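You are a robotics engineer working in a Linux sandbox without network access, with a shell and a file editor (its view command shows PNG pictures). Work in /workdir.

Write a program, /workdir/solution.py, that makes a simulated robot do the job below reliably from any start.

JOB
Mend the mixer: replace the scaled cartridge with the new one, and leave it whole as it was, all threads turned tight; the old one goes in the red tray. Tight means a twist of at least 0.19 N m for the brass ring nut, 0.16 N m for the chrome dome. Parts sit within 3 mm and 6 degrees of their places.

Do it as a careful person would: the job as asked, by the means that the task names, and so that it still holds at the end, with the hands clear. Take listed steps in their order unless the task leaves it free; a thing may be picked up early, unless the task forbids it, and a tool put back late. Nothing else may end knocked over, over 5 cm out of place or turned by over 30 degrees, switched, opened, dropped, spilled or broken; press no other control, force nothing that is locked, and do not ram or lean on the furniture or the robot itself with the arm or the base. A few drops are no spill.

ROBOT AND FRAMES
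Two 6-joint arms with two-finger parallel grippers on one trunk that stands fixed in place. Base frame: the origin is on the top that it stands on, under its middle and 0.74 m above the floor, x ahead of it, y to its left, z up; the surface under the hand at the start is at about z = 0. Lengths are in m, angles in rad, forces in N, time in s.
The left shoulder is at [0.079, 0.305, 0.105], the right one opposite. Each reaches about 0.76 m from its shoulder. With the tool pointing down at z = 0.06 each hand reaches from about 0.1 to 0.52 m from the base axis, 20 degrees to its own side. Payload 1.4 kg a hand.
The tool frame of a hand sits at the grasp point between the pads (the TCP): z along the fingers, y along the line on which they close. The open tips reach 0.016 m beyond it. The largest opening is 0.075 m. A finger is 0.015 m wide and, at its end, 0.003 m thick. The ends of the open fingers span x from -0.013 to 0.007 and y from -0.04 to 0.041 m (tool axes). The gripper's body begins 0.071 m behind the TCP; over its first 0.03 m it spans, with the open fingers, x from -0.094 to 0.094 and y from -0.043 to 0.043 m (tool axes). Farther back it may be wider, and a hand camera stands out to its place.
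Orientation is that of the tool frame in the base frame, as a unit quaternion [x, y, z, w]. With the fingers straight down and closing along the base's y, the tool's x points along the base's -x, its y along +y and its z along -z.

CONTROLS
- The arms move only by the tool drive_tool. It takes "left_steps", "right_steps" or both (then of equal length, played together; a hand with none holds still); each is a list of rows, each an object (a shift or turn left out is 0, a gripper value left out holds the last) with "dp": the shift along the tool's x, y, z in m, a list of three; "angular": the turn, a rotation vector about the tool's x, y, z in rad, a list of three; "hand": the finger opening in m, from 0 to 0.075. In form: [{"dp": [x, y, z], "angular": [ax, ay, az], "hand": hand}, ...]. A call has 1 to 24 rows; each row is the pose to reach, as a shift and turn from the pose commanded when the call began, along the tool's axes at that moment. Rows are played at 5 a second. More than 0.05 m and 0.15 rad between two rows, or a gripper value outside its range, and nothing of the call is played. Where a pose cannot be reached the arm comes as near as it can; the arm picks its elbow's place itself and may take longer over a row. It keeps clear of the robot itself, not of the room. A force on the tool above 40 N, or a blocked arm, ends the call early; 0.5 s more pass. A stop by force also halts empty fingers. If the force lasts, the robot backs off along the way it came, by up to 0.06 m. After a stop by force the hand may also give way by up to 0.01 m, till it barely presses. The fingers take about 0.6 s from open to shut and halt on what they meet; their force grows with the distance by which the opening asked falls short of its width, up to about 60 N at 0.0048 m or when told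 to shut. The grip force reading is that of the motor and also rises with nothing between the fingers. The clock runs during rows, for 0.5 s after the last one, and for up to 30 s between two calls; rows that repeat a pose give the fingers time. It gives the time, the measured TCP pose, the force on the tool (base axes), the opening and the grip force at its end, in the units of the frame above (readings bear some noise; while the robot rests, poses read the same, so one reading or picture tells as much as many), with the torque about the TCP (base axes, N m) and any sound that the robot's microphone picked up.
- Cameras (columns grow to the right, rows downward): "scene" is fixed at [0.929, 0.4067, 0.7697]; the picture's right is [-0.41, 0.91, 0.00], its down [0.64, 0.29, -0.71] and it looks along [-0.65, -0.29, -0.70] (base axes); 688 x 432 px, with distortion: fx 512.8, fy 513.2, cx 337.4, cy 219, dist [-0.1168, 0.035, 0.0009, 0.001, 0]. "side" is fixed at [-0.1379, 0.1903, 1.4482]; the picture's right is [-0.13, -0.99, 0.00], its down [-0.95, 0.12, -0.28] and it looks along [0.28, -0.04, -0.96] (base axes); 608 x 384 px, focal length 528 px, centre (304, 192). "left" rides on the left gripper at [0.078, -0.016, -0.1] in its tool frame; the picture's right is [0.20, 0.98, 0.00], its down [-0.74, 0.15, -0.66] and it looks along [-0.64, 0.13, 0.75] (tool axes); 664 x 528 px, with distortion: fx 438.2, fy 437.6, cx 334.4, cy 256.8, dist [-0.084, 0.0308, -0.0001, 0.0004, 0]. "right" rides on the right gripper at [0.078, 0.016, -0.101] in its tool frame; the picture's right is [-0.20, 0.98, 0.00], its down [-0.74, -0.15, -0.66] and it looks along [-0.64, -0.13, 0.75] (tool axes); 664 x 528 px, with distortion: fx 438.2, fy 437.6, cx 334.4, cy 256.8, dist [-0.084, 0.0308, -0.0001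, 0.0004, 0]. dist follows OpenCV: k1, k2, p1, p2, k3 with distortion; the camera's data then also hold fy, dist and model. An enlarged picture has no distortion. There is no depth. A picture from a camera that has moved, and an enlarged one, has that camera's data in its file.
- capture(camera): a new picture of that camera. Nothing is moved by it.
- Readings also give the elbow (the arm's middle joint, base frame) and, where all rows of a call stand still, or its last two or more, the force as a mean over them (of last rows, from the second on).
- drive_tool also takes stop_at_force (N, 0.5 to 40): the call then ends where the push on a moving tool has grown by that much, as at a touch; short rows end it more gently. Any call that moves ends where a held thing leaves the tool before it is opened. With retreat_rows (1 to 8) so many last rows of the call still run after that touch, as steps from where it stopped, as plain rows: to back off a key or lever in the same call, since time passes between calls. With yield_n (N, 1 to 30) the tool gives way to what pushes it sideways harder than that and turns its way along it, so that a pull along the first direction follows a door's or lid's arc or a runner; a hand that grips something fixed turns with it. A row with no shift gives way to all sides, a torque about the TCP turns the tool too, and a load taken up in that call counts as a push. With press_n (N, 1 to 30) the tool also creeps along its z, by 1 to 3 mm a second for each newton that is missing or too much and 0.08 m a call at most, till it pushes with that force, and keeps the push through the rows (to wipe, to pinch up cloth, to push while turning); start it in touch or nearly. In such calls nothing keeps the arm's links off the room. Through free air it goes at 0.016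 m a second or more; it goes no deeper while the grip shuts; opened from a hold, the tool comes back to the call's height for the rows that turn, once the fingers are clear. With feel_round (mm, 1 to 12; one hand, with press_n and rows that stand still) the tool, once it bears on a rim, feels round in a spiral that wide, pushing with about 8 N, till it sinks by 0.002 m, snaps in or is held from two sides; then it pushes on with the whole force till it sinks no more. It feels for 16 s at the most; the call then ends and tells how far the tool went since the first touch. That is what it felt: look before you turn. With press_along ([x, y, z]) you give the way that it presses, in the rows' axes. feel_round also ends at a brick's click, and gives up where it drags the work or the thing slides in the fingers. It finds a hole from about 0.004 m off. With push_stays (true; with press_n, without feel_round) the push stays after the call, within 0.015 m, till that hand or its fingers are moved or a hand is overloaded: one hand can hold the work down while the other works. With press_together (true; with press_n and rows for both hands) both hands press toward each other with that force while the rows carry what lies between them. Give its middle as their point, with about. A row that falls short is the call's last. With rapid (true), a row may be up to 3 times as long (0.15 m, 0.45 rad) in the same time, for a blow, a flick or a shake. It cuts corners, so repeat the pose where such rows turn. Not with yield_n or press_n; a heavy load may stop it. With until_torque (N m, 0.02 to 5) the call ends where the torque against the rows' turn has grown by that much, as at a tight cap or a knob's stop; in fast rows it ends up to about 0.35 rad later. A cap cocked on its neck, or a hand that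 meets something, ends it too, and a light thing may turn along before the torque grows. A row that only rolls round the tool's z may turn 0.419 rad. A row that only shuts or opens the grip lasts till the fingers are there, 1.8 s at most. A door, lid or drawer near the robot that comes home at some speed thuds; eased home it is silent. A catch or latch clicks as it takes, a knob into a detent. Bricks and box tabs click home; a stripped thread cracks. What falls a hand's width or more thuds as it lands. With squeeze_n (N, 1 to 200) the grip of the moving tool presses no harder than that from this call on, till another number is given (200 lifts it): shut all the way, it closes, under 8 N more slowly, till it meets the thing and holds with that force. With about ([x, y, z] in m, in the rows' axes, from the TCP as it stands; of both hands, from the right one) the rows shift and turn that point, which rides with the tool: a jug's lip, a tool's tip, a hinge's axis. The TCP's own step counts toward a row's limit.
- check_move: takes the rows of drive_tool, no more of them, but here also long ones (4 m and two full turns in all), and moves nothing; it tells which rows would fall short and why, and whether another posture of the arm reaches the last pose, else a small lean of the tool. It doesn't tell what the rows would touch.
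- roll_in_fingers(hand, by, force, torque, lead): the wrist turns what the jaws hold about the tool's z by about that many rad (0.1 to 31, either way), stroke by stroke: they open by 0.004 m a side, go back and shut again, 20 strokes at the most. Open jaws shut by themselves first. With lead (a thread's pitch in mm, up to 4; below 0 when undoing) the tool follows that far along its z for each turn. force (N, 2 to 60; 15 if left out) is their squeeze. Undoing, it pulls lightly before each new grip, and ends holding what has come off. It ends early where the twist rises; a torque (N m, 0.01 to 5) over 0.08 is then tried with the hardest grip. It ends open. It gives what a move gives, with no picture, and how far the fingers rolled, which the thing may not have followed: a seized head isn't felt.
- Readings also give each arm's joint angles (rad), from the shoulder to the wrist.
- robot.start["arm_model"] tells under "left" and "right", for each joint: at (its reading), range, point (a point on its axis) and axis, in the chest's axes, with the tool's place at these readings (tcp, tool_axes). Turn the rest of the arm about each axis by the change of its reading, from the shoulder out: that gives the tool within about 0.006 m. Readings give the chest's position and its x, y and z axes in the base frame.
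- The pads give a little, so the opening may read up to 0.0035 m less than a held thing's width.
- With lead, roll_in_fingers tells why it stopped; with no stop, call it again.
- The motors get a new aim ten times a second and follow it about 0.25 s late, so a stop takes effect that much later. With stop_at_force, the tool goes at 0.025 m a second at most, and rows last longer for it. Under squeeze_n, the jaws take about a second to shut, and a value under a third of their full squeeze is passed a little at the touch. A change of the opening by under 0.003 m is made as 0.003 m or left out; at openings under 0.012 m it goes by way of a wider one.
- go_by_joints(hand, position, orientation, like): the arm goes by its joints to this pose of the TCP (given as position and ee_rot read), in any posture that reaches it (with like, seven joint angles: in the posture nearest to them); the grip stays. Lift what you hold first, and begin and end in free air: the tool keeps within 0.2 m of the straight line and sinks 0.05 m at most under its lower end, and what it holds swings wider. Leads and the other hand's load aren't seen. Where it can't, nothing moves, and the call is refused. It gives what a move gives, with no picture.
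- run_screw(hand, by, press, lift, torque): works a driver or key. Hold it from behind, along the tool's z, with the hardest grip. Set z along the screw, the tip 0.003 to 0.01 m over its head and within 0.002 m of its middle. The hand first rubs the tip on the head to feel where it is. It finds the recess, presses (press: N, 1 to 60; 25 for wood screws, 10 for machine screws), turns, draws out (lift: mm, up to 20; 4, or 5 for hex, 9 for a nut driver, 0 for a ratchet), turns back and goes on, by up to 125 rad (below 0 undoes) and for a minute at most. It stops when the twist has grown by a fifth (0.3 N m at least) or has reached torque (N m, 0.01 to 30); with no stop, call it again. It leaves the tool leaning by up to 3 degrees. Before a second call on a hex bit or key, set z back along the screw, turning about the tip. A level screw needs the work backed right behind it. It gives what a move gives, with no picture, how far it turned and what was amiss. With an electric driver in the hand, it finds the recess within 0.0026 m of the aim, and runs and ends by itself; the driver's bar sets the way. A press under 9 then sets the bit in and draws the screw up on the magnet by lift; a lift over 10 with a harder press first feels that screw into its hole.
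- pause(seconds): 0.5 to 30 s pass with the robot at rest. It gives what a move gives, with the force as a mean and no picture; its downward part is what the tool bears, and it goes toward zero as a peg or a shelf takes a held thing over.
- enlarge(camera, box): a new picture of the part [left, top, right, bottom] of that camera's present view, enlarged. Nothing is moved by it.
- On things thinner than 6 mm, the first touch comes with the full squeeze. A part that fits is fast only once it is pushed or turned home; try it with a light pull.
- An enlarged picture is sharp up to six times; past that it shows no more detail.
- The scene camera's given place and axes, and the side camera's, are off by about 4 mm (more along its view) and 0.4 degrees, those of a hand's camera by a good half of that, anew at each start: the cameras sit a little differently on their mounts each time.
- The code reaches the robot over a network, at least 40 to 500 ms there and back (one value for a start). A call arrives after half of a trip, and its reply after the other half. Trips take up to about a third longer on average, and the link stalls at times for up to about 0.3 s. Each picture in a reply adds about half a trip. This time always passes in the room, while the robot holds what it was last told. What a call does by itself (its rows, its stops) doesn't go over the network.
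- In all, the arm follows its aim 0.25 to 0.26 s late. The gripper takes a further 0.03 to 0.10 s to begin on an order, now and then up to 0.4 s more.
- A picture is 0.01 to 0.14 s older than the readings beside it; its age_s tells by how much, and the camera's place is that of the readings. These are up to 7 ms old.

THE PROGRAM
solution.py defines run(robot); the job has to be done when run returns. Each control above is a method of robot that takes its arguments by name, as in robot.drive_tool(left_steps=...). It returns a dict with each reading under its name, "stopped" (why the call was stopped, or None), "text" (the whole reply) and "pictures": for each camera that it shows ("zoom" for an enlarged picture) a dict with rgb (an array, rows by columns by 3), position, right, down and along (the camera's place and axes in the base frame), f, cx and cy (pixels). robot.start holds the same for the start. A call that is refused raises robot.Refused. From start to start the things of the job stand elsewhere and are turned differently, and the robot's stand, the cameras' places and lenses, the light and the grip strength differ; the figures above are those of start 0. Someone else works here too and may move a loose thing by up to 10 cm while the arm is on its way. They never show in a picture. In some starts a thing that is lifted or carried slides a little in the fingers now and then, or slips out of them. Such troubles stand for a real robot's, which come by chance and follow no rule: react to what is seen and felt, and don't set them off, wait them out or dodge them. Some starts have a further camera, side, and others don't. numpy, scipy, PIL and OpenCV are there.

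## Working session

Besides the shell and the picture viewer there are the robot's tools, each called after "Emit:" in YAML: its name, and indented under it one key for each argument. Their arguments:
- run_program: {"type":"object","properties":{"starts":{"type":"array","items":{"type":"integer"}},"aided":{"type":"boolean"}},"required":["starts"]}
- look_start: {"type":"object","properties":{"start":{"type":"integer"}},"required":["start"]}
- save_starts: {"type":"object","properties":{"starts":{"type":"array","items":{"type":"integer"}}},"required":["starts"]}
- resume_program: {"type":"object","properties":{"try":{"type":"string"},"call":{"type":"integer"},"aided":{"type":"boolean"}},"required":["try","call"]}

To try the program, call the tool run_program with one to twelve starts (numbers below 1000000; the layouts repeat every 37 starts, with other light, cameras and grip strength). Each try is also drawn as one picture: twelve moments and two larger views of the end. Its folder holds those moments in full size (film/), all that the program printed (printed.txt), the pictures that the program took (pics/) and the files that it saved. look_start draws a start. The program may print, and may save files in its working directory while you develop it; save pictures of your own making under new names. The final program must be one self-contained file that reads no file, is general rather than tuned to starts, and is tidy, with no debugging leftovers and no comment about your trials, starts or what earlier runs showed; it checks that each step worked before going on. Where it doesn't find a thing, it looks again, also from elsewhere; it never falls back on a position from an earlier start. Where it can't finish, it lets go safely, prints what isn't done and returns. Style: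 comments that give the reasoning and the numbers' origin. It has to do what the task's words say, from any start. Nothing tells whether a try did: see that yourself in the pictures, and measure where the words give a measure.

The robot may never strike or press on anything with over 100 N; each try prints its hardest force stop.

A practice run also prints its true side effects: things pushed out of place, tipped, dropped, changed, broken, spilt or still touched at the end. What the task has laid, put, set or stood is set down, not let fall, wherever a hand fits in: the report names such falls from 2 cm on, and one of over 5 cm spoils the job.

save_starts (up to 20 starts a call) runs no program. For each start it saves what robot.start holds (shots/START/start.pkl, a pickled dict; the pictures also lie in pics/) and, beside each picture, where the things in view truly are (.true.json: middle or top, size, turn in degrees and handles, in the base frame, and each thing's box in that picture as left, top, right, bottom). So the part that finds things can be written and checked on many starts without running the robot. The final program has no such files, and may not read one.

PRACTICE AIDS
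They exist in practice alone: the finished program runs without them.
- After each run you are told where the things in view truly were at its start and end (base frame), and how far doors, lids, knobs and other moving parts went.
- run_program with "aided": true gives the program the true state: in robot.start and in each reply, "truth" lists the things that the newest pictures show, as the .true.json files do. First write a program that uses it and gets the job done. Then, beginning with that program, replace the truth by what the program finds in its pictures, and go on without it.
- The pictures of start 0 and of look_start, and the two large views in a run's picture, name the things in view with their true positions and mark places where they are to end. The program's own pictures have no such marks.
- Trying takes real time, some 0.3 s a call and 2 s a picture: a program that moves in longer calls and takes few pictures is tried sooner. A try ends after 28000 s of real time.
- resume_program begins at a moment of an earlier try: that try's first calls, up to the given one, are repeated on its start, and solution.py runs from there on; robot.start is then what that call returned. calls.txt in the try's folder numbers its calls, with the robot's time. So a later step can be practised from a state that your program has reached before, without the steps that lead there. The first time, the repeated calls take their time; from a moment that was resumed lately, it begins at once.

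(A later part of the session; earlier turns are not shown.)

View /workdir/m.png

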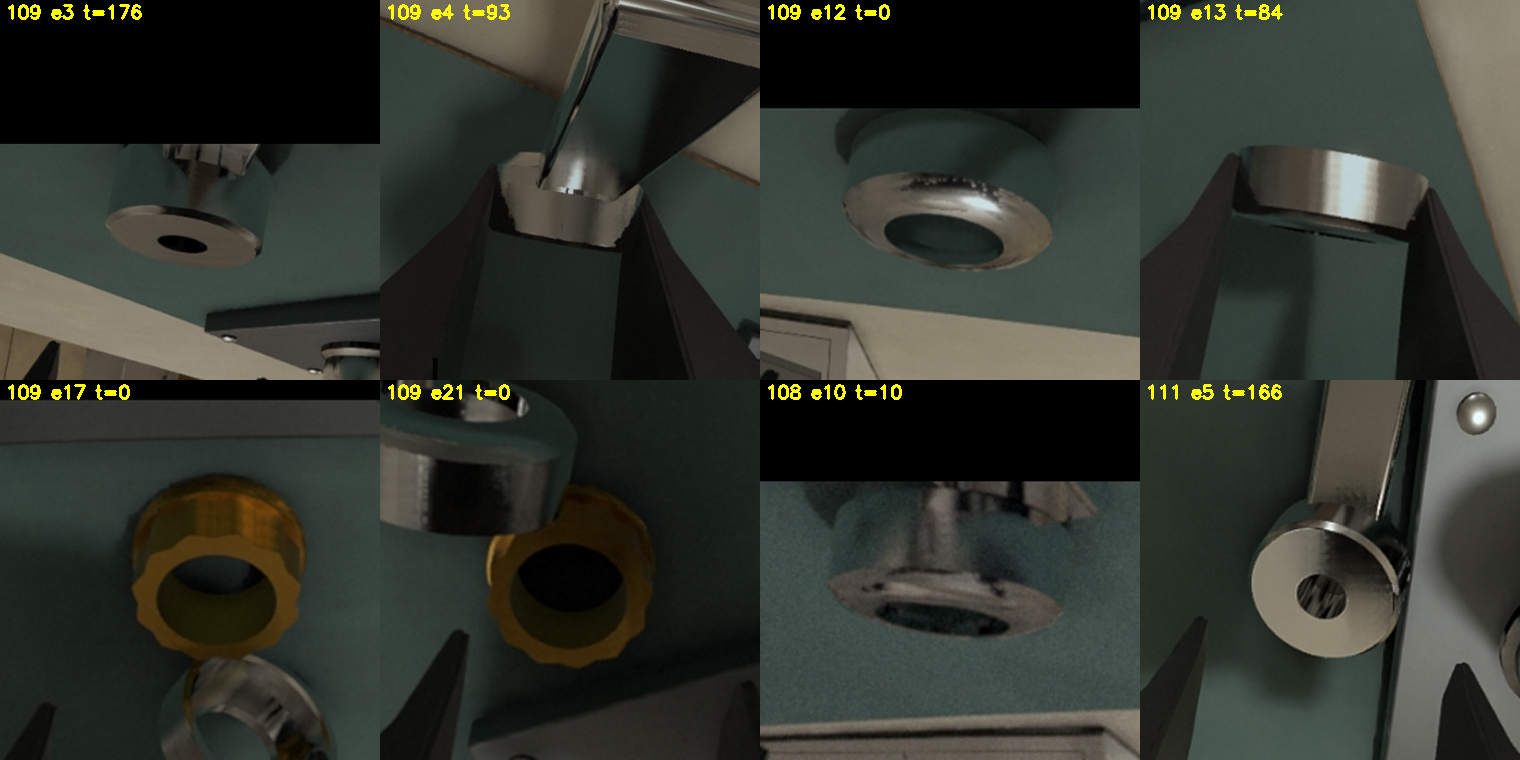

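```bash
cd /workdir && ls && wc -l src/*.py dev_tail.py build.py && cat build.py && cat src/p1*.py
```

```text
build.py
c1.py
c2.py
c3.py
dev
dev_common.py
dev_tail.py
lib1.py
lib2.py
m.png
mk.py
mock.py
mont.py
old
pics
runs
shots
solution.py
src
start0
t1.py
tab.py
vis.py
x12.pkl
x13.pkl
x14.pkl
   663 src/p1_base.py
    55 src/p2_views.py
   163 src/p3_calib.py
   145 src/p4_parts.py
   348 src/p5_bench.py
   680 src/p6_job.py
   162 dev_tail.py
    12 build.py
  2228 total
"""build.py [final | RUN CHECKNAME]"""
import os, sys, glob, pickle, base64, zlib
src = ''.join(open(f).read() for f in sorted(glob.glob('/workdir/src/p*.py')))
if sys.argv[1:] != ['final']:
    tail = open('/workdir/dev_tail.py').read()
    if os.environ.get('DROPS'): tail = tail.replace('DROPS = lambda rng: {}', 'DROPS = lambda rng: ' + os.environ['DROPS'])
    if os.environ.get('STOP'): tail = tail.replace('STOP = 99', 'STOP = ' + os.environ['STOP'])
    if len(sys.argv) > 2:
        D = pickle.load(open(f'/workdir/runs/{sys.argv[1]}/log.pkl', 'rb')); n, S = D['checks'][sys.argv[2]]
        tail = tail.replace('CHECK = None', 'CHECK = ' + repr(base64.b64encode(zlib.compress(pickle.dumps(S))).decode())); print('resume at call', n)
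    src += tail
compile(src, 'solution.py', 'exec'); open('/workdir/solution.py', 'w').write(src)
"""Mend the mixer: swap its scaled cartridge for the new one and put it together again.

The left hand does all the work, guided by its own camera.  The joint readings are some
degrees off, so the arm is first calibrated against the board and the mixer's base plate.
After that each part is measured in a picture right before it is gripped, and once more in
the fingers before it is fitted.  Lengths are in m, angles in rad, unless said otherwise.
"""
import copy
import math
from functools import cached_property, lru_cache

import cv2
import numpy as np
from scipy.spatial import ConvexHull
from scipy.spatial.transform import Rotation

MM = 1e-3
UP = np.array([0.0, 0.0, 1.0])


class GiveUp(Exception):
    """The job cannot go on."""


class Mishap(Exception):
    """A step went wrong, but may be tried again."""


# ---------------------------------------------------------------------------- geometry

def unit(v):
    v = np.asarray(v, float)
    return v / (np.linalg.norm(v, axis=-1, keepdims=True) + 1e-12)


def wrap(angle, period=2 * math.pi):
    return (angle + period / 2) % period - period / 2


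def turn(vector):
    """Rotation matrix of a rotation vector."""
    return cv2.Rodrigues(np.asarray(vector, float))[0]


def rotvec(matrix):
    return Rotation.from_matrix(matrix).as_rotvec()


def heading(yaw):
    return np.array([math.cos(yaw), math.sin(yaw), 0.0])


def gap(a, b):
    """Distance between two points, seen from above."""
    return math.hypot(a[0] - b[0], a[1] - b[1])


class Pose:
    """A rigid placement: position p and rotation matrix R."""

    def __init__(self, p=(0, 0, 0), R=None):
        self.p = np.array(p, float)
        self.R = np.eye(3) if R is None else np.array(R, float)

    def __matmul__(self, other):
        return Pose(self.p + self.R @ other.p, self.R @ other.R)

    def __call__(self, points):
        return np.asarray(points, float) @ self.R.T + self.p

    def inv(self):
        return Pose(-self.R.T @ self.p, self.R.T)

    def shifted(self, by):
        return Pose(self.p + by, self.R)

    def raised(self, by):
        return self.shifted(by * UP)

    def turned(self, vector, about=None):
        """Turned by a rotation vector about a point (its own origin if none is given)."""
        about = self.p if about is None else about
        R = turn(vector)
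        return Pose(about + R @ (self.p - about), R @ self.R)

    def toward(self, other, share):
        return Pose(self.p + share * (other.p - self.p),
                    turn(share * rotvec(other.R @ self.R.T)) @ self.R)

    def offset(self, other):
        """Distance and angle to another pose."""
        return np.linalg.norm(other.p - self.p), np.linalg.norm(rotvec(other.R @ self.R.T))

    @property
    def yaw(self):
        return math.atan2(self.R[1, 0], self.R[0, 0])

    @property
    def tilt(self):
        return math.acos(np.clip(self.R[2, 2], -1, 1))


def standing(p, yaw=0.0):
    return Pose(p, turn(yaw * UP))


def pointing_down(p, yaw, lean=0.0):
    """Tool pose with the fingers down, leaning toward `yaw`, the way its camera then looks."""
    return Pose(p, turn(yaw * UP) @ turn([0, -lean, 0]) @ np.diag([-1.0, 1.0, -1.0]))


def box(x, y, z):
    """Corners of the box with these ranges."""
    return np.array([(a, b, c) for a in x for b in y for c in z], float)


def grid(*ranges):
    """All combinations of the values in these ranges, one a row."""
    return np.stack(np.meshgrid(*ranges, indexing='ij'), -1).reshape(-1, len(ranges))


def lathe(*profile, sides=48):
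    """Points of a body of revolution, from (radius, height) pairs."""
    angles = np.arange(sides) * 2 * math.pi / sides
    return np.array([(r * math.cos(a), r * math.sin(a), z) for r, z in profile for a in angles])


def along_lines(corners, step, closed=False):
    """Points spaced along a chain of straight lines, and their tangents."""
    corners = np.array(corners, float)
    points, tangents = [], []
    for a, b in zip(corners, np.roll(corners, -1, 0) if closed else corners[1:]):
        count = math.ceil(np.linalg.norm(b - a) / step)
        points.append(a + np.outer((np.arange(count) + 0.5) / count, b - a))
        tangents.append(np.tile((b - a) / count, (count, 1)))
    return np.concatenate(points), np.concatenate(tangents)


class Solid:
    """Convex hull of some points, for tests of what hides or touches what."""

    def __init__(self, points):
        self.hull = ConvexHull(points)
        planes = np.unique(np.round(self.hull.equations, 5), axis=0)
        self.normals, self.levels = planes[:, :3], planes[:, 3]

    def edges(self):
        """Each edge's two ends, and the normals of the two faces that meet in it."""
        hull = self.hull
        for face, neighbours in enumerate(hull.neighbors):
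            for k, other in enumerate(neighbours):
                normals = hull.equations[[face, other], :3]
                if other > face and normals[0] @ normals[1] < 0.9999:
                    yield hull.points[np.delete(hull.simplices[face], k)], normals

    def distance(self, points):
        """A lower bound of each point's distance; negative inside."""
        return (points @ self.normals.T + self.levels).max(1)

    def hides(self, eye, points, grown=0.0):
        """Which lines of sight pass through the solid, grown by that much all round."""
        outside = self.normals @ eye + self.levels - grown
        rate = (points - eye) @ self.normals.T
        with np.errstate(divide='ignore', invalid='ignore'):
            crossing = -outside / rate
        enter = np.where(rate < 0, crossing, 0.0).max(1)
        leave = np.where(rate >= 0, crossing, 1.0).min(1)
        return np.maximum(enter, 0.0) < np.minimum(leave, 1.0)


class Shape:
    """A rigid thing made of convex solids, with level rings marked on it.  Given in mm."""

    def __init__(self, *solids, rings=()):
        self.solids = [Solid(np.array(points) * MM) for points in solids]
        self.rings = [np.array(ring) * MM for ring in rings]
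        self.corners = np.concatenate([s.hull.points[s.hull.vertices] for s in self.solids])

    @cached_property
    def edges(self):
        """Short pieces of all edges: middle, vector, and the normals to both sides."""
        lines = [(*along_lines(ends, 1.5 * MM), normals)
                 for solid in self.solids for ends, normals in solid.edges()]
        lines += [(*along_lines(ring, 1.5 * MM, True), np.array([UP, UP])) for ring in self.rings]
        return (np.concatenate([points for points, _, _ in lines]),
                np.concatenate([vectors for _, vectors, _ in lines]),
                np.concatenate([np.tile(normals, (len(points), 1, 1)) for points, _, normals in lines]))

    @cached_property
    def probes(self):
        """Points some 6 mm apart along the edges, for tests of clearance."""
        points = np.r_[self.corners, self.edges[0]]
        return points[np.unique(np.round(points / (6 * MM)), axis=0, return_index=True)[1]]

    def hides(self, eye, points, grown=0.0):
        return np.any([solid.hides(eye, points, grown) for solid in self.solids], 0)

    def distance(self, points, most=0.05):
        """How near the nearest of the points comes, if nearer than `most`."""
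        near = ((points > self.corners.min(0) - most) & (points < self.corners.max(0) + most)).all(1)
        return min(solid.distance(points[near]).min(initial=most) for solid in self.solids)

    def outline(self, eye):
        """The pieces that show as edges from there: silhouettes, sharp creases and rings."""
        points, vectors, normals = self.edges
        facing = np.einsum('nik,nk->ni', normals, eye - points) > 0
        bend = (normals[:, 0] * normals[:, 1]).sum(1)
        shown = (facing[:, 0] != facing[:, 1]) | (facing[:, 0] & ((bend < 0.8) | (bend == 1)))
        shown[shown] = ~self.hides(eye, points[shown], -0.15 * MM)
        return points[shown], vectors[shown]


# ---------------------------------------------------------------------------- the arm

TIP = 16.5 * MM     # how far the finger tips reach past the TCP
OPEN = 0.075

# One finger, in mm and tool axes, y counted outward from its pad.  Traced in the hand
# camera's pictures: the outer front edge, and the pad's tip and slanting back edge.
FINGER_OUTER = np.array([(6.4, 3.4, 13.1), (6.8, 7.7, -12.8), (6.9, 23.2, -50.2)]) * MM
FINGER_INNER = np.array([(6.2, 0.0, 13.8), (-7.1, 0.0, 13.9), (-50.0, 2.2, -36.5)]) * MM


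@lru_cache(maxsize=None)
def hand_shape(opening_mm, with_camera=False):
    """Fingers, their brackets, the gripper's plate and motor, and the camera on its stalk.

    In mm and tool axes, as traced in enlarged side views of the hand.
    """
    waist = [(7, 0, -13), (7, 7.7, -13), (-30, 0, -13), (-30, 7.7, -13)]
    end = waist + box((-7, 6.5), (0, 3.4), (14,)).tolist()
    root = waist + box((-62, 7), (1, 23), (-50,)).tolist()
    bracket = box((-92, 8), (0, 24), (-72, -48))
    solids = [(np.array(piece) + [0, opening_mm / 2, 0]) * [1, side, 1]
              for side in (-1, 1) for piece in (end, root, bracket)]
    solids += [box((-94, 14), (-45, 45), (-84, -66)), box((-92, -12), (-32, 32), (-160, -84))]
    if with_camera:
        solids.append(np.r_[box((-12,), (-3, 3), (-113, -107)), box((74, 98), (-29, -5), (-122, -98))])
    return Shape(*solids)


# The arm's foot is a post on a plate, about its first joint; the controller sees their hull.
FOOT_HULL = Solid(np.r_[box((-36, 36), (-100, 100), (0, 5)), lathe((33, 62), sides=16)] * MM)


class Kinematics:
    """Forward and inverse kinematics of the six moving joints, from the robot's arm model."""

    def __init__(self, start, side):
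        model = start['arm_model'][side]
        chest = Pose(start['chest position'], np.array(start['chest axes']).T)
        self.moving = [i for i, (low, high) in enumerate(model['range']) if high > low]
        self.home = np.array(model['at'])[self.moving]
        self.limits = np.array(model['range'])[self.moving]
        self.points = chest(np.array(model['point'])[self.moving])
        self.axes = unit(np.array(model['axis'])[self.moving] @ chest.R.T)
        self.tool = chest @ Pose(model['tcp'], turn(rotvec(np.array(model['tool_axes']).T)))

    def forward(self, q):
        """Tool pose, and a point and the direction of each joint's axis."""
        R, shift = np.eye(3), np.zeros(3)
        points, axes = np.empty((6, 3)), np.empty((6, 3))
        for i in range(6):
            points[i], axes[i] = R @ self.points[i] + shift, R @ self.axes[i]
            R = R @ turn(self.axes[i] * (q[i] - self.home[i]))
            shift = points[i] - R @ self.points[i]
        return Pose(shift, R) @ self.tool, points, axes

    def inverse(self, goal, seed):
        """Joint angles near the seed that give this pose, limits aside; None if there are none."""
        q = np.array(seed, float)
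        for _ in range(30):
            pose, points, axes = self.forward(q)
            error = np.r_[goal.p - pose.p, rotvec(goal.R @ pose.R.T)]
            if np.abs(error).max() < 1e-5:
                return q
            jacobian = np.r_[np.cross(axes, pose.p - points).T, axes.T]
            step = np.linalg.solve(jacobian.T @ jacobian + 1e-6 * np.eye(6), jacobian.T @ error)
            q += step * min(1.0, 0.5 / np.abs(step).max())
        return None

    def room(self, q):
        """How far each joint is from its nearer limit."""
        return np.minimum(q - self.limits[:, 0], self.limits[:, 1] - q)

    def weight(self, q):
        """Gravity torque on each joint.  Rough link masses (kg) do: the sag per N m is fitted."""
        pose, at, axes = self.forward(q)
        centres = np.array([(at[1] + at[2]) / 2, (at[2] + at[3]) / 2, (at[3] + at[4]) / 2,
                            at[5], pose([-0.045, 0, -0.09])])
        loads = np.outer([1.4, 1.0, 0.5, 0.4, 0.8], -9.81 * UP)
        moments = np.cross(centres[None] - at[:, None], loads[None])
        return (np.einsum('jk,jlk->jl', axes, moments) * np.triu(np.ones((6, 5)), -1)).sum(1)


class Arm:
    """One arm, moved in true poses: each is turned into readings through the error model.

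    The model (`errors`) holds each joint's offset, sag per N m and play, a shift and turn of
    the hand on the wrist, the height and tilt of the arm's foot, and a stretch of the space.
    """
    OFFSET, SAG, PLAY = slice(0, 6), slice(6, 12), slice(12, 18)
    HAND_SHIFT, HAND_TURN, FOOT, STRETCH = slice(18, 21), slice(21, 24), slice(24, 27), slice(27, 36)
    PITCH = 3           # the wrist joint that limits how high the hand can point straight down
    SPARE = 0.08        # kept from each joint's limit: the controller keeps 0.035, friction takes 0.03
    ROW = 0.04, 0.13    # longest row used, a little under the 0.05 m and 0.15 rad allowed

    def __init__(self, robot, side):
        self.robot, self.side = robot, side
        self.kin = Kinematics(robot.start, side)
        self.errors = np.zeros(36)
        self.given_mount = self.kin.tool.inv() @ camera_pose(robot.start['pictures'][side])
        self.mount, self.white = self.given_mount, np.ones(3)
        self.heard = ''
        self.take(robot.start)
        self.aim = self.read        # the pose that the next rows count from

    def locate(self, read, angles):
        q = self.kin.inverse(read, angles)
        self.read, self.q = read, angles if q is None else q

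    def take(self, reply):
        side = self.side
        axes = Rotation.from_quat(reply[side + '_ee_rot']).as_matrix()
        self.locate(Pose(reply[side + '_position'], axes),
                    np.array(reply[side + '_joint angles'])[self.kin.moving])
        self.width = reply[side + '_width']
        self.force = np.array(reply.get(side + '_mean force', reply[side + '_ft_force']))
< truncated lines 377-405 >
...(18, 6),
                     np.c_[tool.R.T, np.zeros((3, 3))],
                     np.c_[np.cross(tool.p, tool.R.T), tool.R.T],
                     np.eye(6)[2:5],
                     np.kron(np.eye(6)[:3], (tool.p - self.kin.tool.p)[:, None])]

    @property
    def pose(self):
        """Where the tool truly is."""
        return self.pose_at(self.q)

    @property
    def goal(self):
        """Where the tool is told to be; it differs from `pose` while the hand presses."""
        return self.pose_at(self.kin.inverse(self.aim, self.q))

    def joints_for(self, pose, seed=None):
        """Readings at which the tool truly has this pose, limits aside."""
        foot, hand, stretch = self.frames()
        pose = Pose(self.kin.tool.p + np.linalg.solve(stretch, pose.p - self.kin.tool.p), pose.R)
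        bent = self.kin.inverse(foot.inv() @ pose @ hand.inv(),
                                self.kin.home if seed is None else seed)
        if bent is None:
            return None
        return bent - self.bend(bent - self.bend(bent - self.errors[self.OFFSET]))

    def room(self, pose):
        """How far the joints stay from their limits at this pose; below 0 it is out of reach."""
        q = self.joints_for(pose)
        return -1.0 if q is None else self.kin.room(q).min()

    def clearance(self, q, tool, hand):
        """How far the hand keeps from the arm's own foot, shoulder and upper arm (70 mm thick).

        The calibration leaves the foot's place open, but the TCP reads within a few mm of it.
        """
        read, at, _ = self.kin.forward(q)
        points = Pose(read.p, tool.R)(hand.probes)
        rods = np.r_[np.linspace(at[0], at[1], 4), np.linspace(at[1], at[2], 14)]
        return min(np.linalg.norm(points[:, None] - rods, axis=2).min() - 35 * MM,
                   FOOT_HULL.distance(points - at[0] * [1, 1, 0]).min() + 5 * MM)

    def allows(self, *poses):
        """Whether the controller would take the tool from where it is through these poses."""
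        rows = [self.row(self.kin.forward(self.joints_for(pose))[0]) for pose in poses]
        return 'fall short' not in self.robot.check_move(**{self.side + '_steps': rows})['text']

    def bearing(self, point):
        """Direction from the shoulder to a point."""
        away = point - self.kin.points[0]
        return math.atan2(away[1], away[0])

    def leaned(self, pose):
        """The pose, leaned outward about the TCP just as far as the wrist needs."""
        across = np.cross(heading(self.bearing(pose.p)), UP)
        q = None
        for _ in range(12):
            q = self.joints_for(pose, q)
            short = 0.1 if q is None else self.SPARE - self.kin.room(q)[self.PITCH]
            if short < 0.002:
                break
            pose = pose.turned(across * min(0.6 * short, 0.15))
        return pose

    def row(self, read):
        """The row that takes the tool to a pose, given as it would read."""
        step = self.aim.inv() @ read
        return {'dp': step.p.tolist(), 'angular': rotvec(step.R).tolist()}

    def play(self, joints, **options):
        """Drive through these readings, one row each; False if the robot stopped on the way."""
        if any(q is None or self.kin.room(q).min() < -0.005 for q in joints):
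            raise Mishap('a move is out of reach')
        poses = [self.kin.forward(q)[0] for q in joints]
        for first in range(0, len(poses), 24):
            rows = [self.row(pose) for pose in poses[first:first + 24]]
            try:
                self.take(self.robot.drive_tool(**{self.side + '_steps': rows}, **options))
            except self.robot.Refused as refusal:
                raise Mishap(f'a move was refused: {refusal}') from refusal
            self.aim = self.read if self.stopped else poses[first:first + 24][-1]
            if self.stopped:
                return False
        return True

    def follow(self, path, pace=ROW, rest=1, **options):
        """Drive along path(0..1), a curve of true poses, in rows no longer than `pace`."""
        probes = [path(share) for share in np.linspace(0, 1, 9)]
        longest = np.max([a.offset(b) for a, b in zip(probes, probes[1:])], axis=0)
        count = max(1, math.ceil(8 * (longest / pace).max() - 0.01))
        joints = [self.q]
        for i in range(count):
            joints.append(self.joints_for(path((i + 1) / count), joints[-1]))
        return self.play(joints[1:] + joints[-1:] * rest, **options)

    def push(self, goal, step=2 * MM, rest=2, **options):
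        """A slow straight move that may end in contact; the soft joints then do the pressing."""
        start = self.goal
        return self.follow(lambda share: start.toward(goal, share), (step, 0.03), rest, **options)

    def press(self, goal, give, stage=3 * MM):
        """Push toward a goal in stages, till the tool lags by `give`; returns how far it is short.

        The force reading holds too much friction to stop on, but the lag tells: 1 mm is 3 N.
        """
        start, self.heard = self.goal, ''
        way, count = unit(goal.p - start.p), max(1, math.ceil(start.offset(goal)[0] / stage))
        for i in range(count):
            went = self.push(start.toward(goal, (i + 1) / count), rest=1)
            if not went or (self.goal.p - self.pose.p) @ way > give or 'snap' in self.heard:
                break
        return (goal.p - self.pose.p) @ way

    def ease(self):
        """Stop pushing or pulling, so that the hand stays put when the fingers open."""
        self.push(self.pose, rest=1)

    def arrived(self, unhindered):
        """After a move through free air, count on from the measured pose, so errors don't add."""
        if not unhindered:
            raise Mishap(f'a move ended early: {self.stopped}')
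        self.aim = self.read

    def move(self, goal, step=0.03, **options):
        """A straight move through free air, leaning where the wrist needs it."""
        start, goal = self.goal, self.leaned(goal)
        self.arrived(self.follow(lambda share: self.leaned(start.toward(goal, share)),
                                 (step, 0.1), **options))

    def settle(self, goal, within=0.6 * MM):
        """Move to a pose and make up for the joints' friction, which leaves the tool short."""
        goal = self.leaned(goal)
        for _ in range(4):
            self.move(goal, step=0.01)
            distance, angle = self.pose.offset(goal)
            if distance < within and angle < 0.012:
                break

    def swing(self, q):
        """Go to a posture by the joints, the fingers lifted so as not to dip on the way."""
        start = self.kin.inverse(self.aim, self.q)
        floor = min(self.pose.p[2], self.pose_at(q).p[2], 0.23) - 2 * MM
        for lift in np.arange(0, 1, 0.1):
            def path(share):
                bow = np.eye(6)[self.PITCH] * lift * math.sin(math.pi * share)
                return self.pose_at(start + share * (q - start) - bow)
            if all(path(share).p[2] > floor for share in np.linspace(0, 1, 13)):
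                break
        self.arrived(self.follow(path, (0.035, 0.12), rest=2))

    def fingers(self, width, squeeze=200):
        """Open or shut the fingers where the hand is; returns the opening reached."""
        rows = [{'hand': float(width)}] * 4
        self.take(self.robot.drive_tool(**{self.side + '_steps': rows}, squeeze_n=squeeze))
        if self.stopped:
            self.aim = self.read
        return self.width

    def look(self, at=None, radius=0.0):
        """A picture from the hand camera: all of it, or enlarged round a ball at that place."""
        if at is None:
            picture = self.robot.capture(camera=self.side)['pictures'][self.side]
        else:
            reply = self.robot.enlarge(camera=self.side, box=self.window(at, radius))
            picture = reply['pictures']['zoom']
        # The arm may have crept on since its last reading; the picture's own pose tells.
        self.locate(camera_pose(picture) @ self.given_mount.inv(), self.q)
        return View(picture, self)

    def window(self, at, radius):
        lens = self.robot.start['pictures'][self.side]
        size = np.array(lens['rgb'].shape[1::-1])
        x, y, depth = (self.pose @ self.mount).inv()(at)
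        depth = max(depth, 0.05)
        half = np.clip(lens['f'] * radius / depth / size[1], 0.1, 0.5) * size
        middle = np.array([lens['cx'], lens['cy']]) + lens['f'] * np.array([x, y]) / depth
        middle = np.clip(middle, half, size - half)
        return [int(round(v)) for v in np.r_[middle - half, middle + half]]


# ---------------------------------------------------------------------------- pictures

def camera_pose(picture):
    axes = np.array([picture['right'], picture['down'], picture['along']]).T
    return Pose(picture['position'], turn(rotvec(axes)))


class View:
    """A picture from the hand camera, with the state of the arm that took it."""

    def __init__(self, picture, arm):
        self.rgb = np.asarray(picture['rgb'])
        self.size = np.array(self.rgb.shape[1::-1])
        self.focal = np.array([picture['f'], picture.get('fy', picture['f'])], float)
        self.centre = np.array([picture['cx'], picture['cy']], float)
        self.distortion = np.array(picture.get('dist', np.zeros(5)), float)
        self.arm, self.q, self.width = arm, arm.q, arm.width
        self.tool, self.slack = arm.pose, np.zeros(6)
        self.hand = hand_shape(round(arm.width / MM))

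    @property
    def camera(self):
        return self.tool @ self.arm.mount

    def smooth(self, sigma=0.8):
        return cv2.GaussianBlur((self.rgb / self.arm.white).astype(np.float32), (0, 0), sigma)

    @cached_property
    def off_green(self):
        """Zero on the board, lit or shaded (red 0.8, blue 0.98 of green); higher elsewhere."""
        return self.smooth() @ np.float32([1.25, -2.0, 1.02])

    @cached_property
    def tones(self):
        """The picture on a scale on which shaded edges count nearly as much as lit ones."""
        return np.log(self.smooth() + 25)

    @cached_property
    def grain(self):
        """At each pixel the edge's direction, as cosine and sine of twice its angle.

        The length is near 1 on any clear edge, so strong edges don't outvote faint ones.
        """
        gx, gy = (cv2.Sobel(self.tones, -1, dx, 1 - dx, scale=1 / 8) for dx in (1, 0))
        xx, yy, xy = (gx * gx).sum(2), (gy * gy).sum(2), (gx * gy).sum(2)
        return np.dstack([xx - yy, 2 * xy]) / (xx + yy + np.float32(0.04 ** 2))[..., None]

    @cached_property
    def colours(self):
        """Masks by hue.  As log(G/R), log(B/G) the board measures 0.23, -0.02, the table 0, 0,
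        the plate 0.08, 0.08, the tray -0.8, -0.1, a cartridge 0.7, 0.5 and brass -0.2, -0.5."""
        red, green, blue = np.log(self.smooth(1.5) + 4).transpose(2, 0, 1)
        a, b = green - red, blue - green
        masks = {'green': (a - b > 0.13) & (a > 0.11) & (a < 0.38) & (b < 0.1) & (b > -0.18),
                 'red': (a < -0.4) & (b > 0.5 * a),
                 'blue': (a > 0.25) & (b > 0.22),
                 'brass': (a < -0.03) & (a > -0.5) & (b < -0.25)}
        return {name: cv2.medianBlur(mask.astype(np.uint8), 5) for name, mask in masks.items()}

    def project(self, points):
        local = self.camera.inv()(points)
        flat = local[..., :2] / np.maximum(local[..., 2:], 1e-3)
        x, y = flat[..., 0], flat[..., 1]
        k1, k2, p1, p2 = self.distortion[:4]
        r2 = np.minimum(x * x + y * y, 2.0)
        radial = 1 + k1 * r2 + k2 * r2 * r2
        bent = np.stack([x * radial + 2 * p1 * x * y + p2 * (r2 + 2 * x * x),
                         y * radial + 2 * p2 * x * y + p1 * (r2 + 2 * y * y)], -1)
        return self.centre + self.focal * bent

    def rays(self, pixels):
        matrix = np.diag([*self.focal, 1.0])
        matrix[:2, 2] = self.centre
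        flat = cv2.undistortPoints(np.asarray(pixels, float).reshape(-1, 1, 2), matrix,
                                   self.distortion).reshape(-1, 2)
        return np.c_[flat, np.ones(len(flat))] @ self.camera.R.T

    def on_level(self, pixels, z):
        rays, eye = self.rays(pixels), self.camera.p
        return eye + rays * ((z - eye[2]) / np.minimum(rays[:, 2], -0.05))[:, None]

    def sample(self, image, pixels):
        """Interpolated values of an image at any array of pixels."""
        flat = pixels.reshape(-1, 2).astype(np.float32)
        padded = np.r_[flat, np.zeros((512 - len(flat) % 512, 2), np.float32)]
        values = cv2.remap(image, padded.reshape(-1, 512, 2), None, cv2.INTER_LINEAR,
                           borderMode=cv2.BORDER_REPLICATE)
        return values.reshape(-1, *image.shape[2:])[:len(flat)].reshape(
            pixels.shape[:-1] + image.shape[2:])

    def framed(self, pixels, margin=3):
        return ((pixels > margin) & (pixels < self.size - 1 - margin)).all(-1)

    def sees(self, points, margin=3, clear=1.5 * MM):
        """Which points are in the picture, and not behind the hand itself."""
        seen = self.framed(self.project(points), margin) & (self.camera.inv()(points)[:, 2] > 0.03)
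        return seen & ~self.hand.hides(self.arm.mount.p, self.tool.inv()(points), clear)

    def across(self, points, tangents):
        """Pixels of edge points, and the edges' unit normals in the picture."""
        pixels = self.project(points)
        along = unit(self.project(points + 0.2 * MM * unit(tangents)) - pixels)
        return pixels, np.stack([along[..., 1], -along[..., 0]], -1)

    def slopes(self, points, normals):
        """How far each pixel moves along its normal, per m that its point moves."""
        moved = self.project(points[:, None] + 0.1 * MM * np.eye(3))
        return np.einsum('nik,nk->ni', moved - self.project(points)[:, None], normals) / (0.1 * MM)

    def profiles(self, image, pixels, normals, reach, breadth=2):
        """The image's rise per pixel across each edge, at steps of half a pixel."""
        steps = np.arange(-reach - 1, reach + 1.01, 0.5)
        along = np.stack([-normals[:, 1], normals[:, 0]], -1)
        grid = (pixels[:, None, None] + steps[:, None, None] * normals[:, None, None]
                + np.arange(-breadth, breadth + 1)[:, None] * along[:, None, None])
        values = self.sample(image, grid).mean(2)
        return steps[1:-1], values[:, 2:] - values[:, :-2]


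def best_peaks(steps, rises, merit):
    """For each profile the peak of highest merit: its place, to a part of a pixel, and height."""
    peaks = (rises[:, 1:-1] >= rises[:, 2:]) & (rises[:, 1:-1] >= rises[:, :-2])
    index = np.argmax(peaks * merit[:, 1:-1], 1) + 1
    rows = np.arange(len(index))
    before, top, after = (rises[rows, index + i] for i in (-1, 0, 1))
    between = (steps[1] - steps[0]) / 2 * np.clip((before - after) / np.minimum(before - 2 * top + after, -1e-6), -1, 1)
    return steps[index] + between, top * peaks[rows, index - 1]
```

```bash
cd /workdir && cat src/p2*.py src/p4*.py
```

```text
# ---------------------------------------------------------------------------- where to look from

def postures(arm, toward, count, seed):
    """Random postures (as joint readings) with the hand over the table in a given direction."""
    rng = np.random.default_rng(seed)
    kin = arm.kin
    middle = np.array([kin.home[0] + arm.bearing(kin.tool.p) - toward, 0.0, 1.7, 1.25, math.pi / 2, 0.0])
    spread = np.array([0.7, 0.7, 0.6, 0.25, 0.7, 1.95])
    return [q for q in middle + spread * rng.uniform(-1, 1, (count, 6)) if kin.room(q).min() > arm.SPARE]


def foresee(arm, joints, points, allowed, margin=25):
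    """The postures whose tool pose is allowed, and which of the points each would show."""
    view = View(arm.robot.start['pictures'][arm.side], arm)
    kept, shown = [], []
    for q in joints:
        view.tool = arm.pose_at(q)
        if allowed(view.tool):
            steep = unit(view.camera.p - points)[:, 2] > 0.55
            kept.append(q)
            shown.append(view.sees(points, margin, 3 * MM) & steep)
    return np.array(kept).reshape(-1, 6), np.array(shown).reshape(-1, len(points))


def covering(joints, shown, count):
    """A few postures that between them show as many of the points as they can."""
    worth, chosen = np.ones(shown.shape[1]), []
    for _ in range(min(count, len(joints))):
        best = np.argmax(shown @ worth)
        chosen.append(joints[best])
        worth[shown[best]] *= 0.2
    return chosen


def spread_out(joints, count):
    """Postures as unlike each other as possible; the roll counts less, for it varies most."""
    scaled = joints * [1, 1, 1, 2, 1, 0.4]
    apart, chosen = np.linalg.norm(scaled - scaled.mean(0), axis=1), []
    for _ in range(min(count, len(joints))):
        best = np.argmax(apart)
        distance = np.linalg.norm(scaled - scaled[best], axis=1)
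        apart = np.minimum(apart, distance) if chosen else distance
        chosen.append(joints[best])
    return chosen


def tour(start, joints):
    """The postures in an order that makes for short moves."""
    left, order = list(joints), []
    while left:
        start = left.pop(int(np.argmin([np.linalg.norm(q - start) for q in left])))
        order.append(start)
    return order


# ---------------------------------------------------------------------------- the parts

# Outlines in mm as measured in the hand camera's pictures.  Each part's origin is at the bottom
# of its axis; the spout and the lever's handle point along +x, the cartridge's rib along +y.
CARTRIDGE_BODY = [lathe((16.3, 0), (17.5, 1.2), (17.5, 35.5)), lathe((12, 35.5), (12, 54.5), (10.8, 57))]
STEM = box((-4.5, 4.5), (-4.5, 4.5), (57, 73))
HANDLE = np.concatenate([np.r_[box((x,), (-10.3, 10.3), (under, top - 1.5)), box((x,), (-9.2, 9.2), (top,))]
                         for x, under, top in ((15, 14, 24.2), (93.5, 28, 31.5))])
SOLIDS = {
    'mixer': [box((-80, 80), (-60, 60), (10, 22.7)), lathe((27.4, 22.7), (27.4, 27.8)),
              lathe((23, 27.8), (23, 118)),
              np.r_[box((15,), (-14.4, 14.4), (42, 67.6)), box((114.4,), (-14.4, 14.4), (75, 86.6))]],
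    'cartridge': [*CARTRIDGE_BODY, STEM],
    'nut': [lathe((19.5, 0), (19.5, 6)), lathe((18, 6), (18, 18))],
    'dome': [lathe((23, 0), (23, 12.5), (13.8, 16.5))],
    'lever': [lathe((21, 0), (22.4, 2), (22.5, 20), (21.2, 22.2), (16.4, 24.5), (5, 26.4)), HANDLE],
}
RINGS = {'mixer': [lathe((20, 118))], 'cartridge': [], 'nut': [lathe((12.5, 18))],
         'dome': [lathe((13.8, 16.5))],
         'lever': [lathe((2, 26.5), sides=16) + [0, y, 0] for y in (-3.2, 3.2)]}
# Height of each part's bottom above the table when it is home in the mixer.
SEATS = {'mixer': 0.0, 'cartridge': 76.5, 'nut': 112.0, 'dome': 118.0, 'lever': 136.0}
TRAY_SIZE, TRAY_FLOOR, TRAY_RIM = (0.13, 0.10), 14 * MM, 35 * MM

ROUND_CARTRIDGE = Shape(*CARTRIDGE_BODY, lathe((5.3, 57), (5.3, 73), sides=24))
TRAY = Shape(*[box((s * 62, s * 65), (-50, 50), (10, 35)) for s in (-1, 1)],
             *[box((-65, 65), (s * 47, s * 50), (10, 35)) for s in (-1, 1)])
TRAY_HULL = Solid(TRAY.corners)


@lru_cache(maxsize=None)
def assembly(*kinds):
    """The shape of some parts as they sit together; the first of them gives the origin."""
    def placed(table):
        return [points + (SEATS[kind] - SEATS[kinds[0]]) * UP for kind in kinds for points in table[kind]]
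    return Shape(*placed(SOLIDS), rings=placed(RINGS))


class Thing:
    """A shape at a place."""

    def __init__(self, name, shape, pose=None):
        self.name, self.shape, self.pose = name, shape, pose

    def hides(self, eye, points, grown=0.0):
        local = self.pose.inv()
        return self.shape.hides(local(eye), local(points), grown)

    def distance(self, other):
        """Clearance to another thing, or 0.05 m if it is at least that."""
        relative = self.pose.inv() @ other.pose
        return min(self.shape.distance(relative(other.shape.probes)),
                   other.shape.distance(relative.inv()(self.shape.probes)))

    @property
    def heights(self):
        z = self.pose(self.shape.corners)[:, 2]
        return z.min(), z.max()


# ---------------------------------------------------------------------------- measuring parts

def expected_edges(view, shape, pose, others, spacing):
    """Points about `spacing` pixels apart on the edges that the shape would show there."""
    eye = view.camera.p
    points, vectors = shape.outline(pose.inv()(eye))
    points, vectors = pose(points), vectors @ pose.R.T
    lengths = np.linalg.norm(view.project(points + vectors / 2) - view.project(points - vectors / 2), axis=1)
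    reached = np.cumsum(lengths * view.framed(view.project(points)))
    marks = np.arange(spacing / 2, reached.max(initial=0), spacing)
    piece = np.searchsorted(reached, marks)
    vectors = vectors[piece]
    points = points[piece] + vectors * (0.5 - (reached[piece] - marks) / lengths[piece])[:, None]
    shown = view.sees(points, 5, 0.5 * MM)
    for other in others:
        shown &= ~other.hides(eye, points, -0.3 * MM)
    return points[shown], vectors[shown]


def agreement(view, field, points, tangents, shifts):
    """For each shift of the points: how many lie on edges that run their way (less those across)."""
    normals = view.across(points, tangents)[1]
    way = np.c_[normals[:, 0] ** 2 - normals[:, 1] ** 2, 2 * normals[:, 0] * normals[:, 1]]
    pixels = view.project(points + shifts[:, None])
    return ((view.sample(field, pixels) * way).sum(2) * view.framed(pixels)).sum(1)


def scan(views, shape, poses, shifts, step, others=()):
    """Try every pose with every shift; for each pose its score and best shift, best first."""
    scores, counts = np.zeros((len(poses), len(shifts))), np.zeros(len(poses))
    for view in views:
        per_m = view.focal[0] / np.linalg.norm(poses[0].p - view.camera.p)
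        field = cv2.GaussianBlur(view.grain, (0, 0), max(0.4 * step * per_m, 0.5))
        for i, pose in enumerate(poses):
            points, tangents = expected_edges(view, shape, pose, others, 3 * MM * per_m)
            scores[i] += agreement(view, field, points, tangents, shifts)
            counts[i] += len(points)
    scores /= counts[:, None] + 10
    return sorted(((row.max(), pose.shifted(shifts[row.argmax()])) for row, pose in zip(scores, poses)),
                  key=lambda entry: -entry[0])


def level_shifts(reach, step):
    steps = np.arange(-round(reach / step), round(reach / step) + 1) * step
    return grid(steps, steps, [0.0])


def level_freedom(shift, rise, yaw):
    """The ways in which a resting thing's pose is unsure, as `refine` takes them."""
    return np.diag([shift, shift, rise, 0.003, 0.003, yaw])


def refine(views, shape, pose, freedom, others=(), reaches=(2.5 * MM, 1.5 * MM, 0.8 * MM, 0.8 * MM)):
    """Pull a pose onto the nearest edges in the pictures (Gauss-Newton, robustly weighted).

    Each row of `freedom` is one way in which it may move: a shift and turn of one standard
    deviation.  Returns the pose, and the share of its edges that the pictures bear out.
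    """
    moved = np.zeros(len(freedom))
    for reach in reaches:
        rows, misses, scales, tried = [], [], [], 0
        for view in views:
            per_m = view.focal[0] / np.linalg.norm(pose.p - view.camera.p)
            points, tangents = expected_edges(view, shape, pose, others, max(3, 0.8 * MM * per_m))
            pixels, normals = view.across(points, tangents)
            span = max(2, round(reach * per_m))
            steps, rises = view.profiles(view.tones, pixels, normals, span)
            rises = np.linalg.norm(rises, axis=2)
            offsets, heights = best_peaks(steps, rises, np.sqrt(rises) * np.exp(-(steps / span) ** 2))
            found = heights > 0.025
            slopes = view.slopes(points, normals)
            rows.append(np.c_[slopes, np.cross(points - pose.p, slopes)][found] @ freedom.T)
            misses.append(offsets[found])
            scales.append(np.full(found.sum(), max(0.6, span / 5)))
            tried += len(points)
        rows, misses, scales = map(np.concatenate, (rows, misses, scales))
        step = np.zeros(len(freedom))
        for widen in (3, 2, 1, 1):
            weighted = rows.T * robust_weights(misses - rows @ step, widen * scales) / 4
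            step = np.linalg.solve(weighted @ rows + np.eye(len(step)), weighted @ misses - moved)
        twist, moved = step @ freedom, moved + step
        pose = pose.turned(twist[3:]).shifted(twist[:3])
    return pose, np.sum(np.abs(misses - rows @ step) < 1.5 * scales) / (tried + 20)
```

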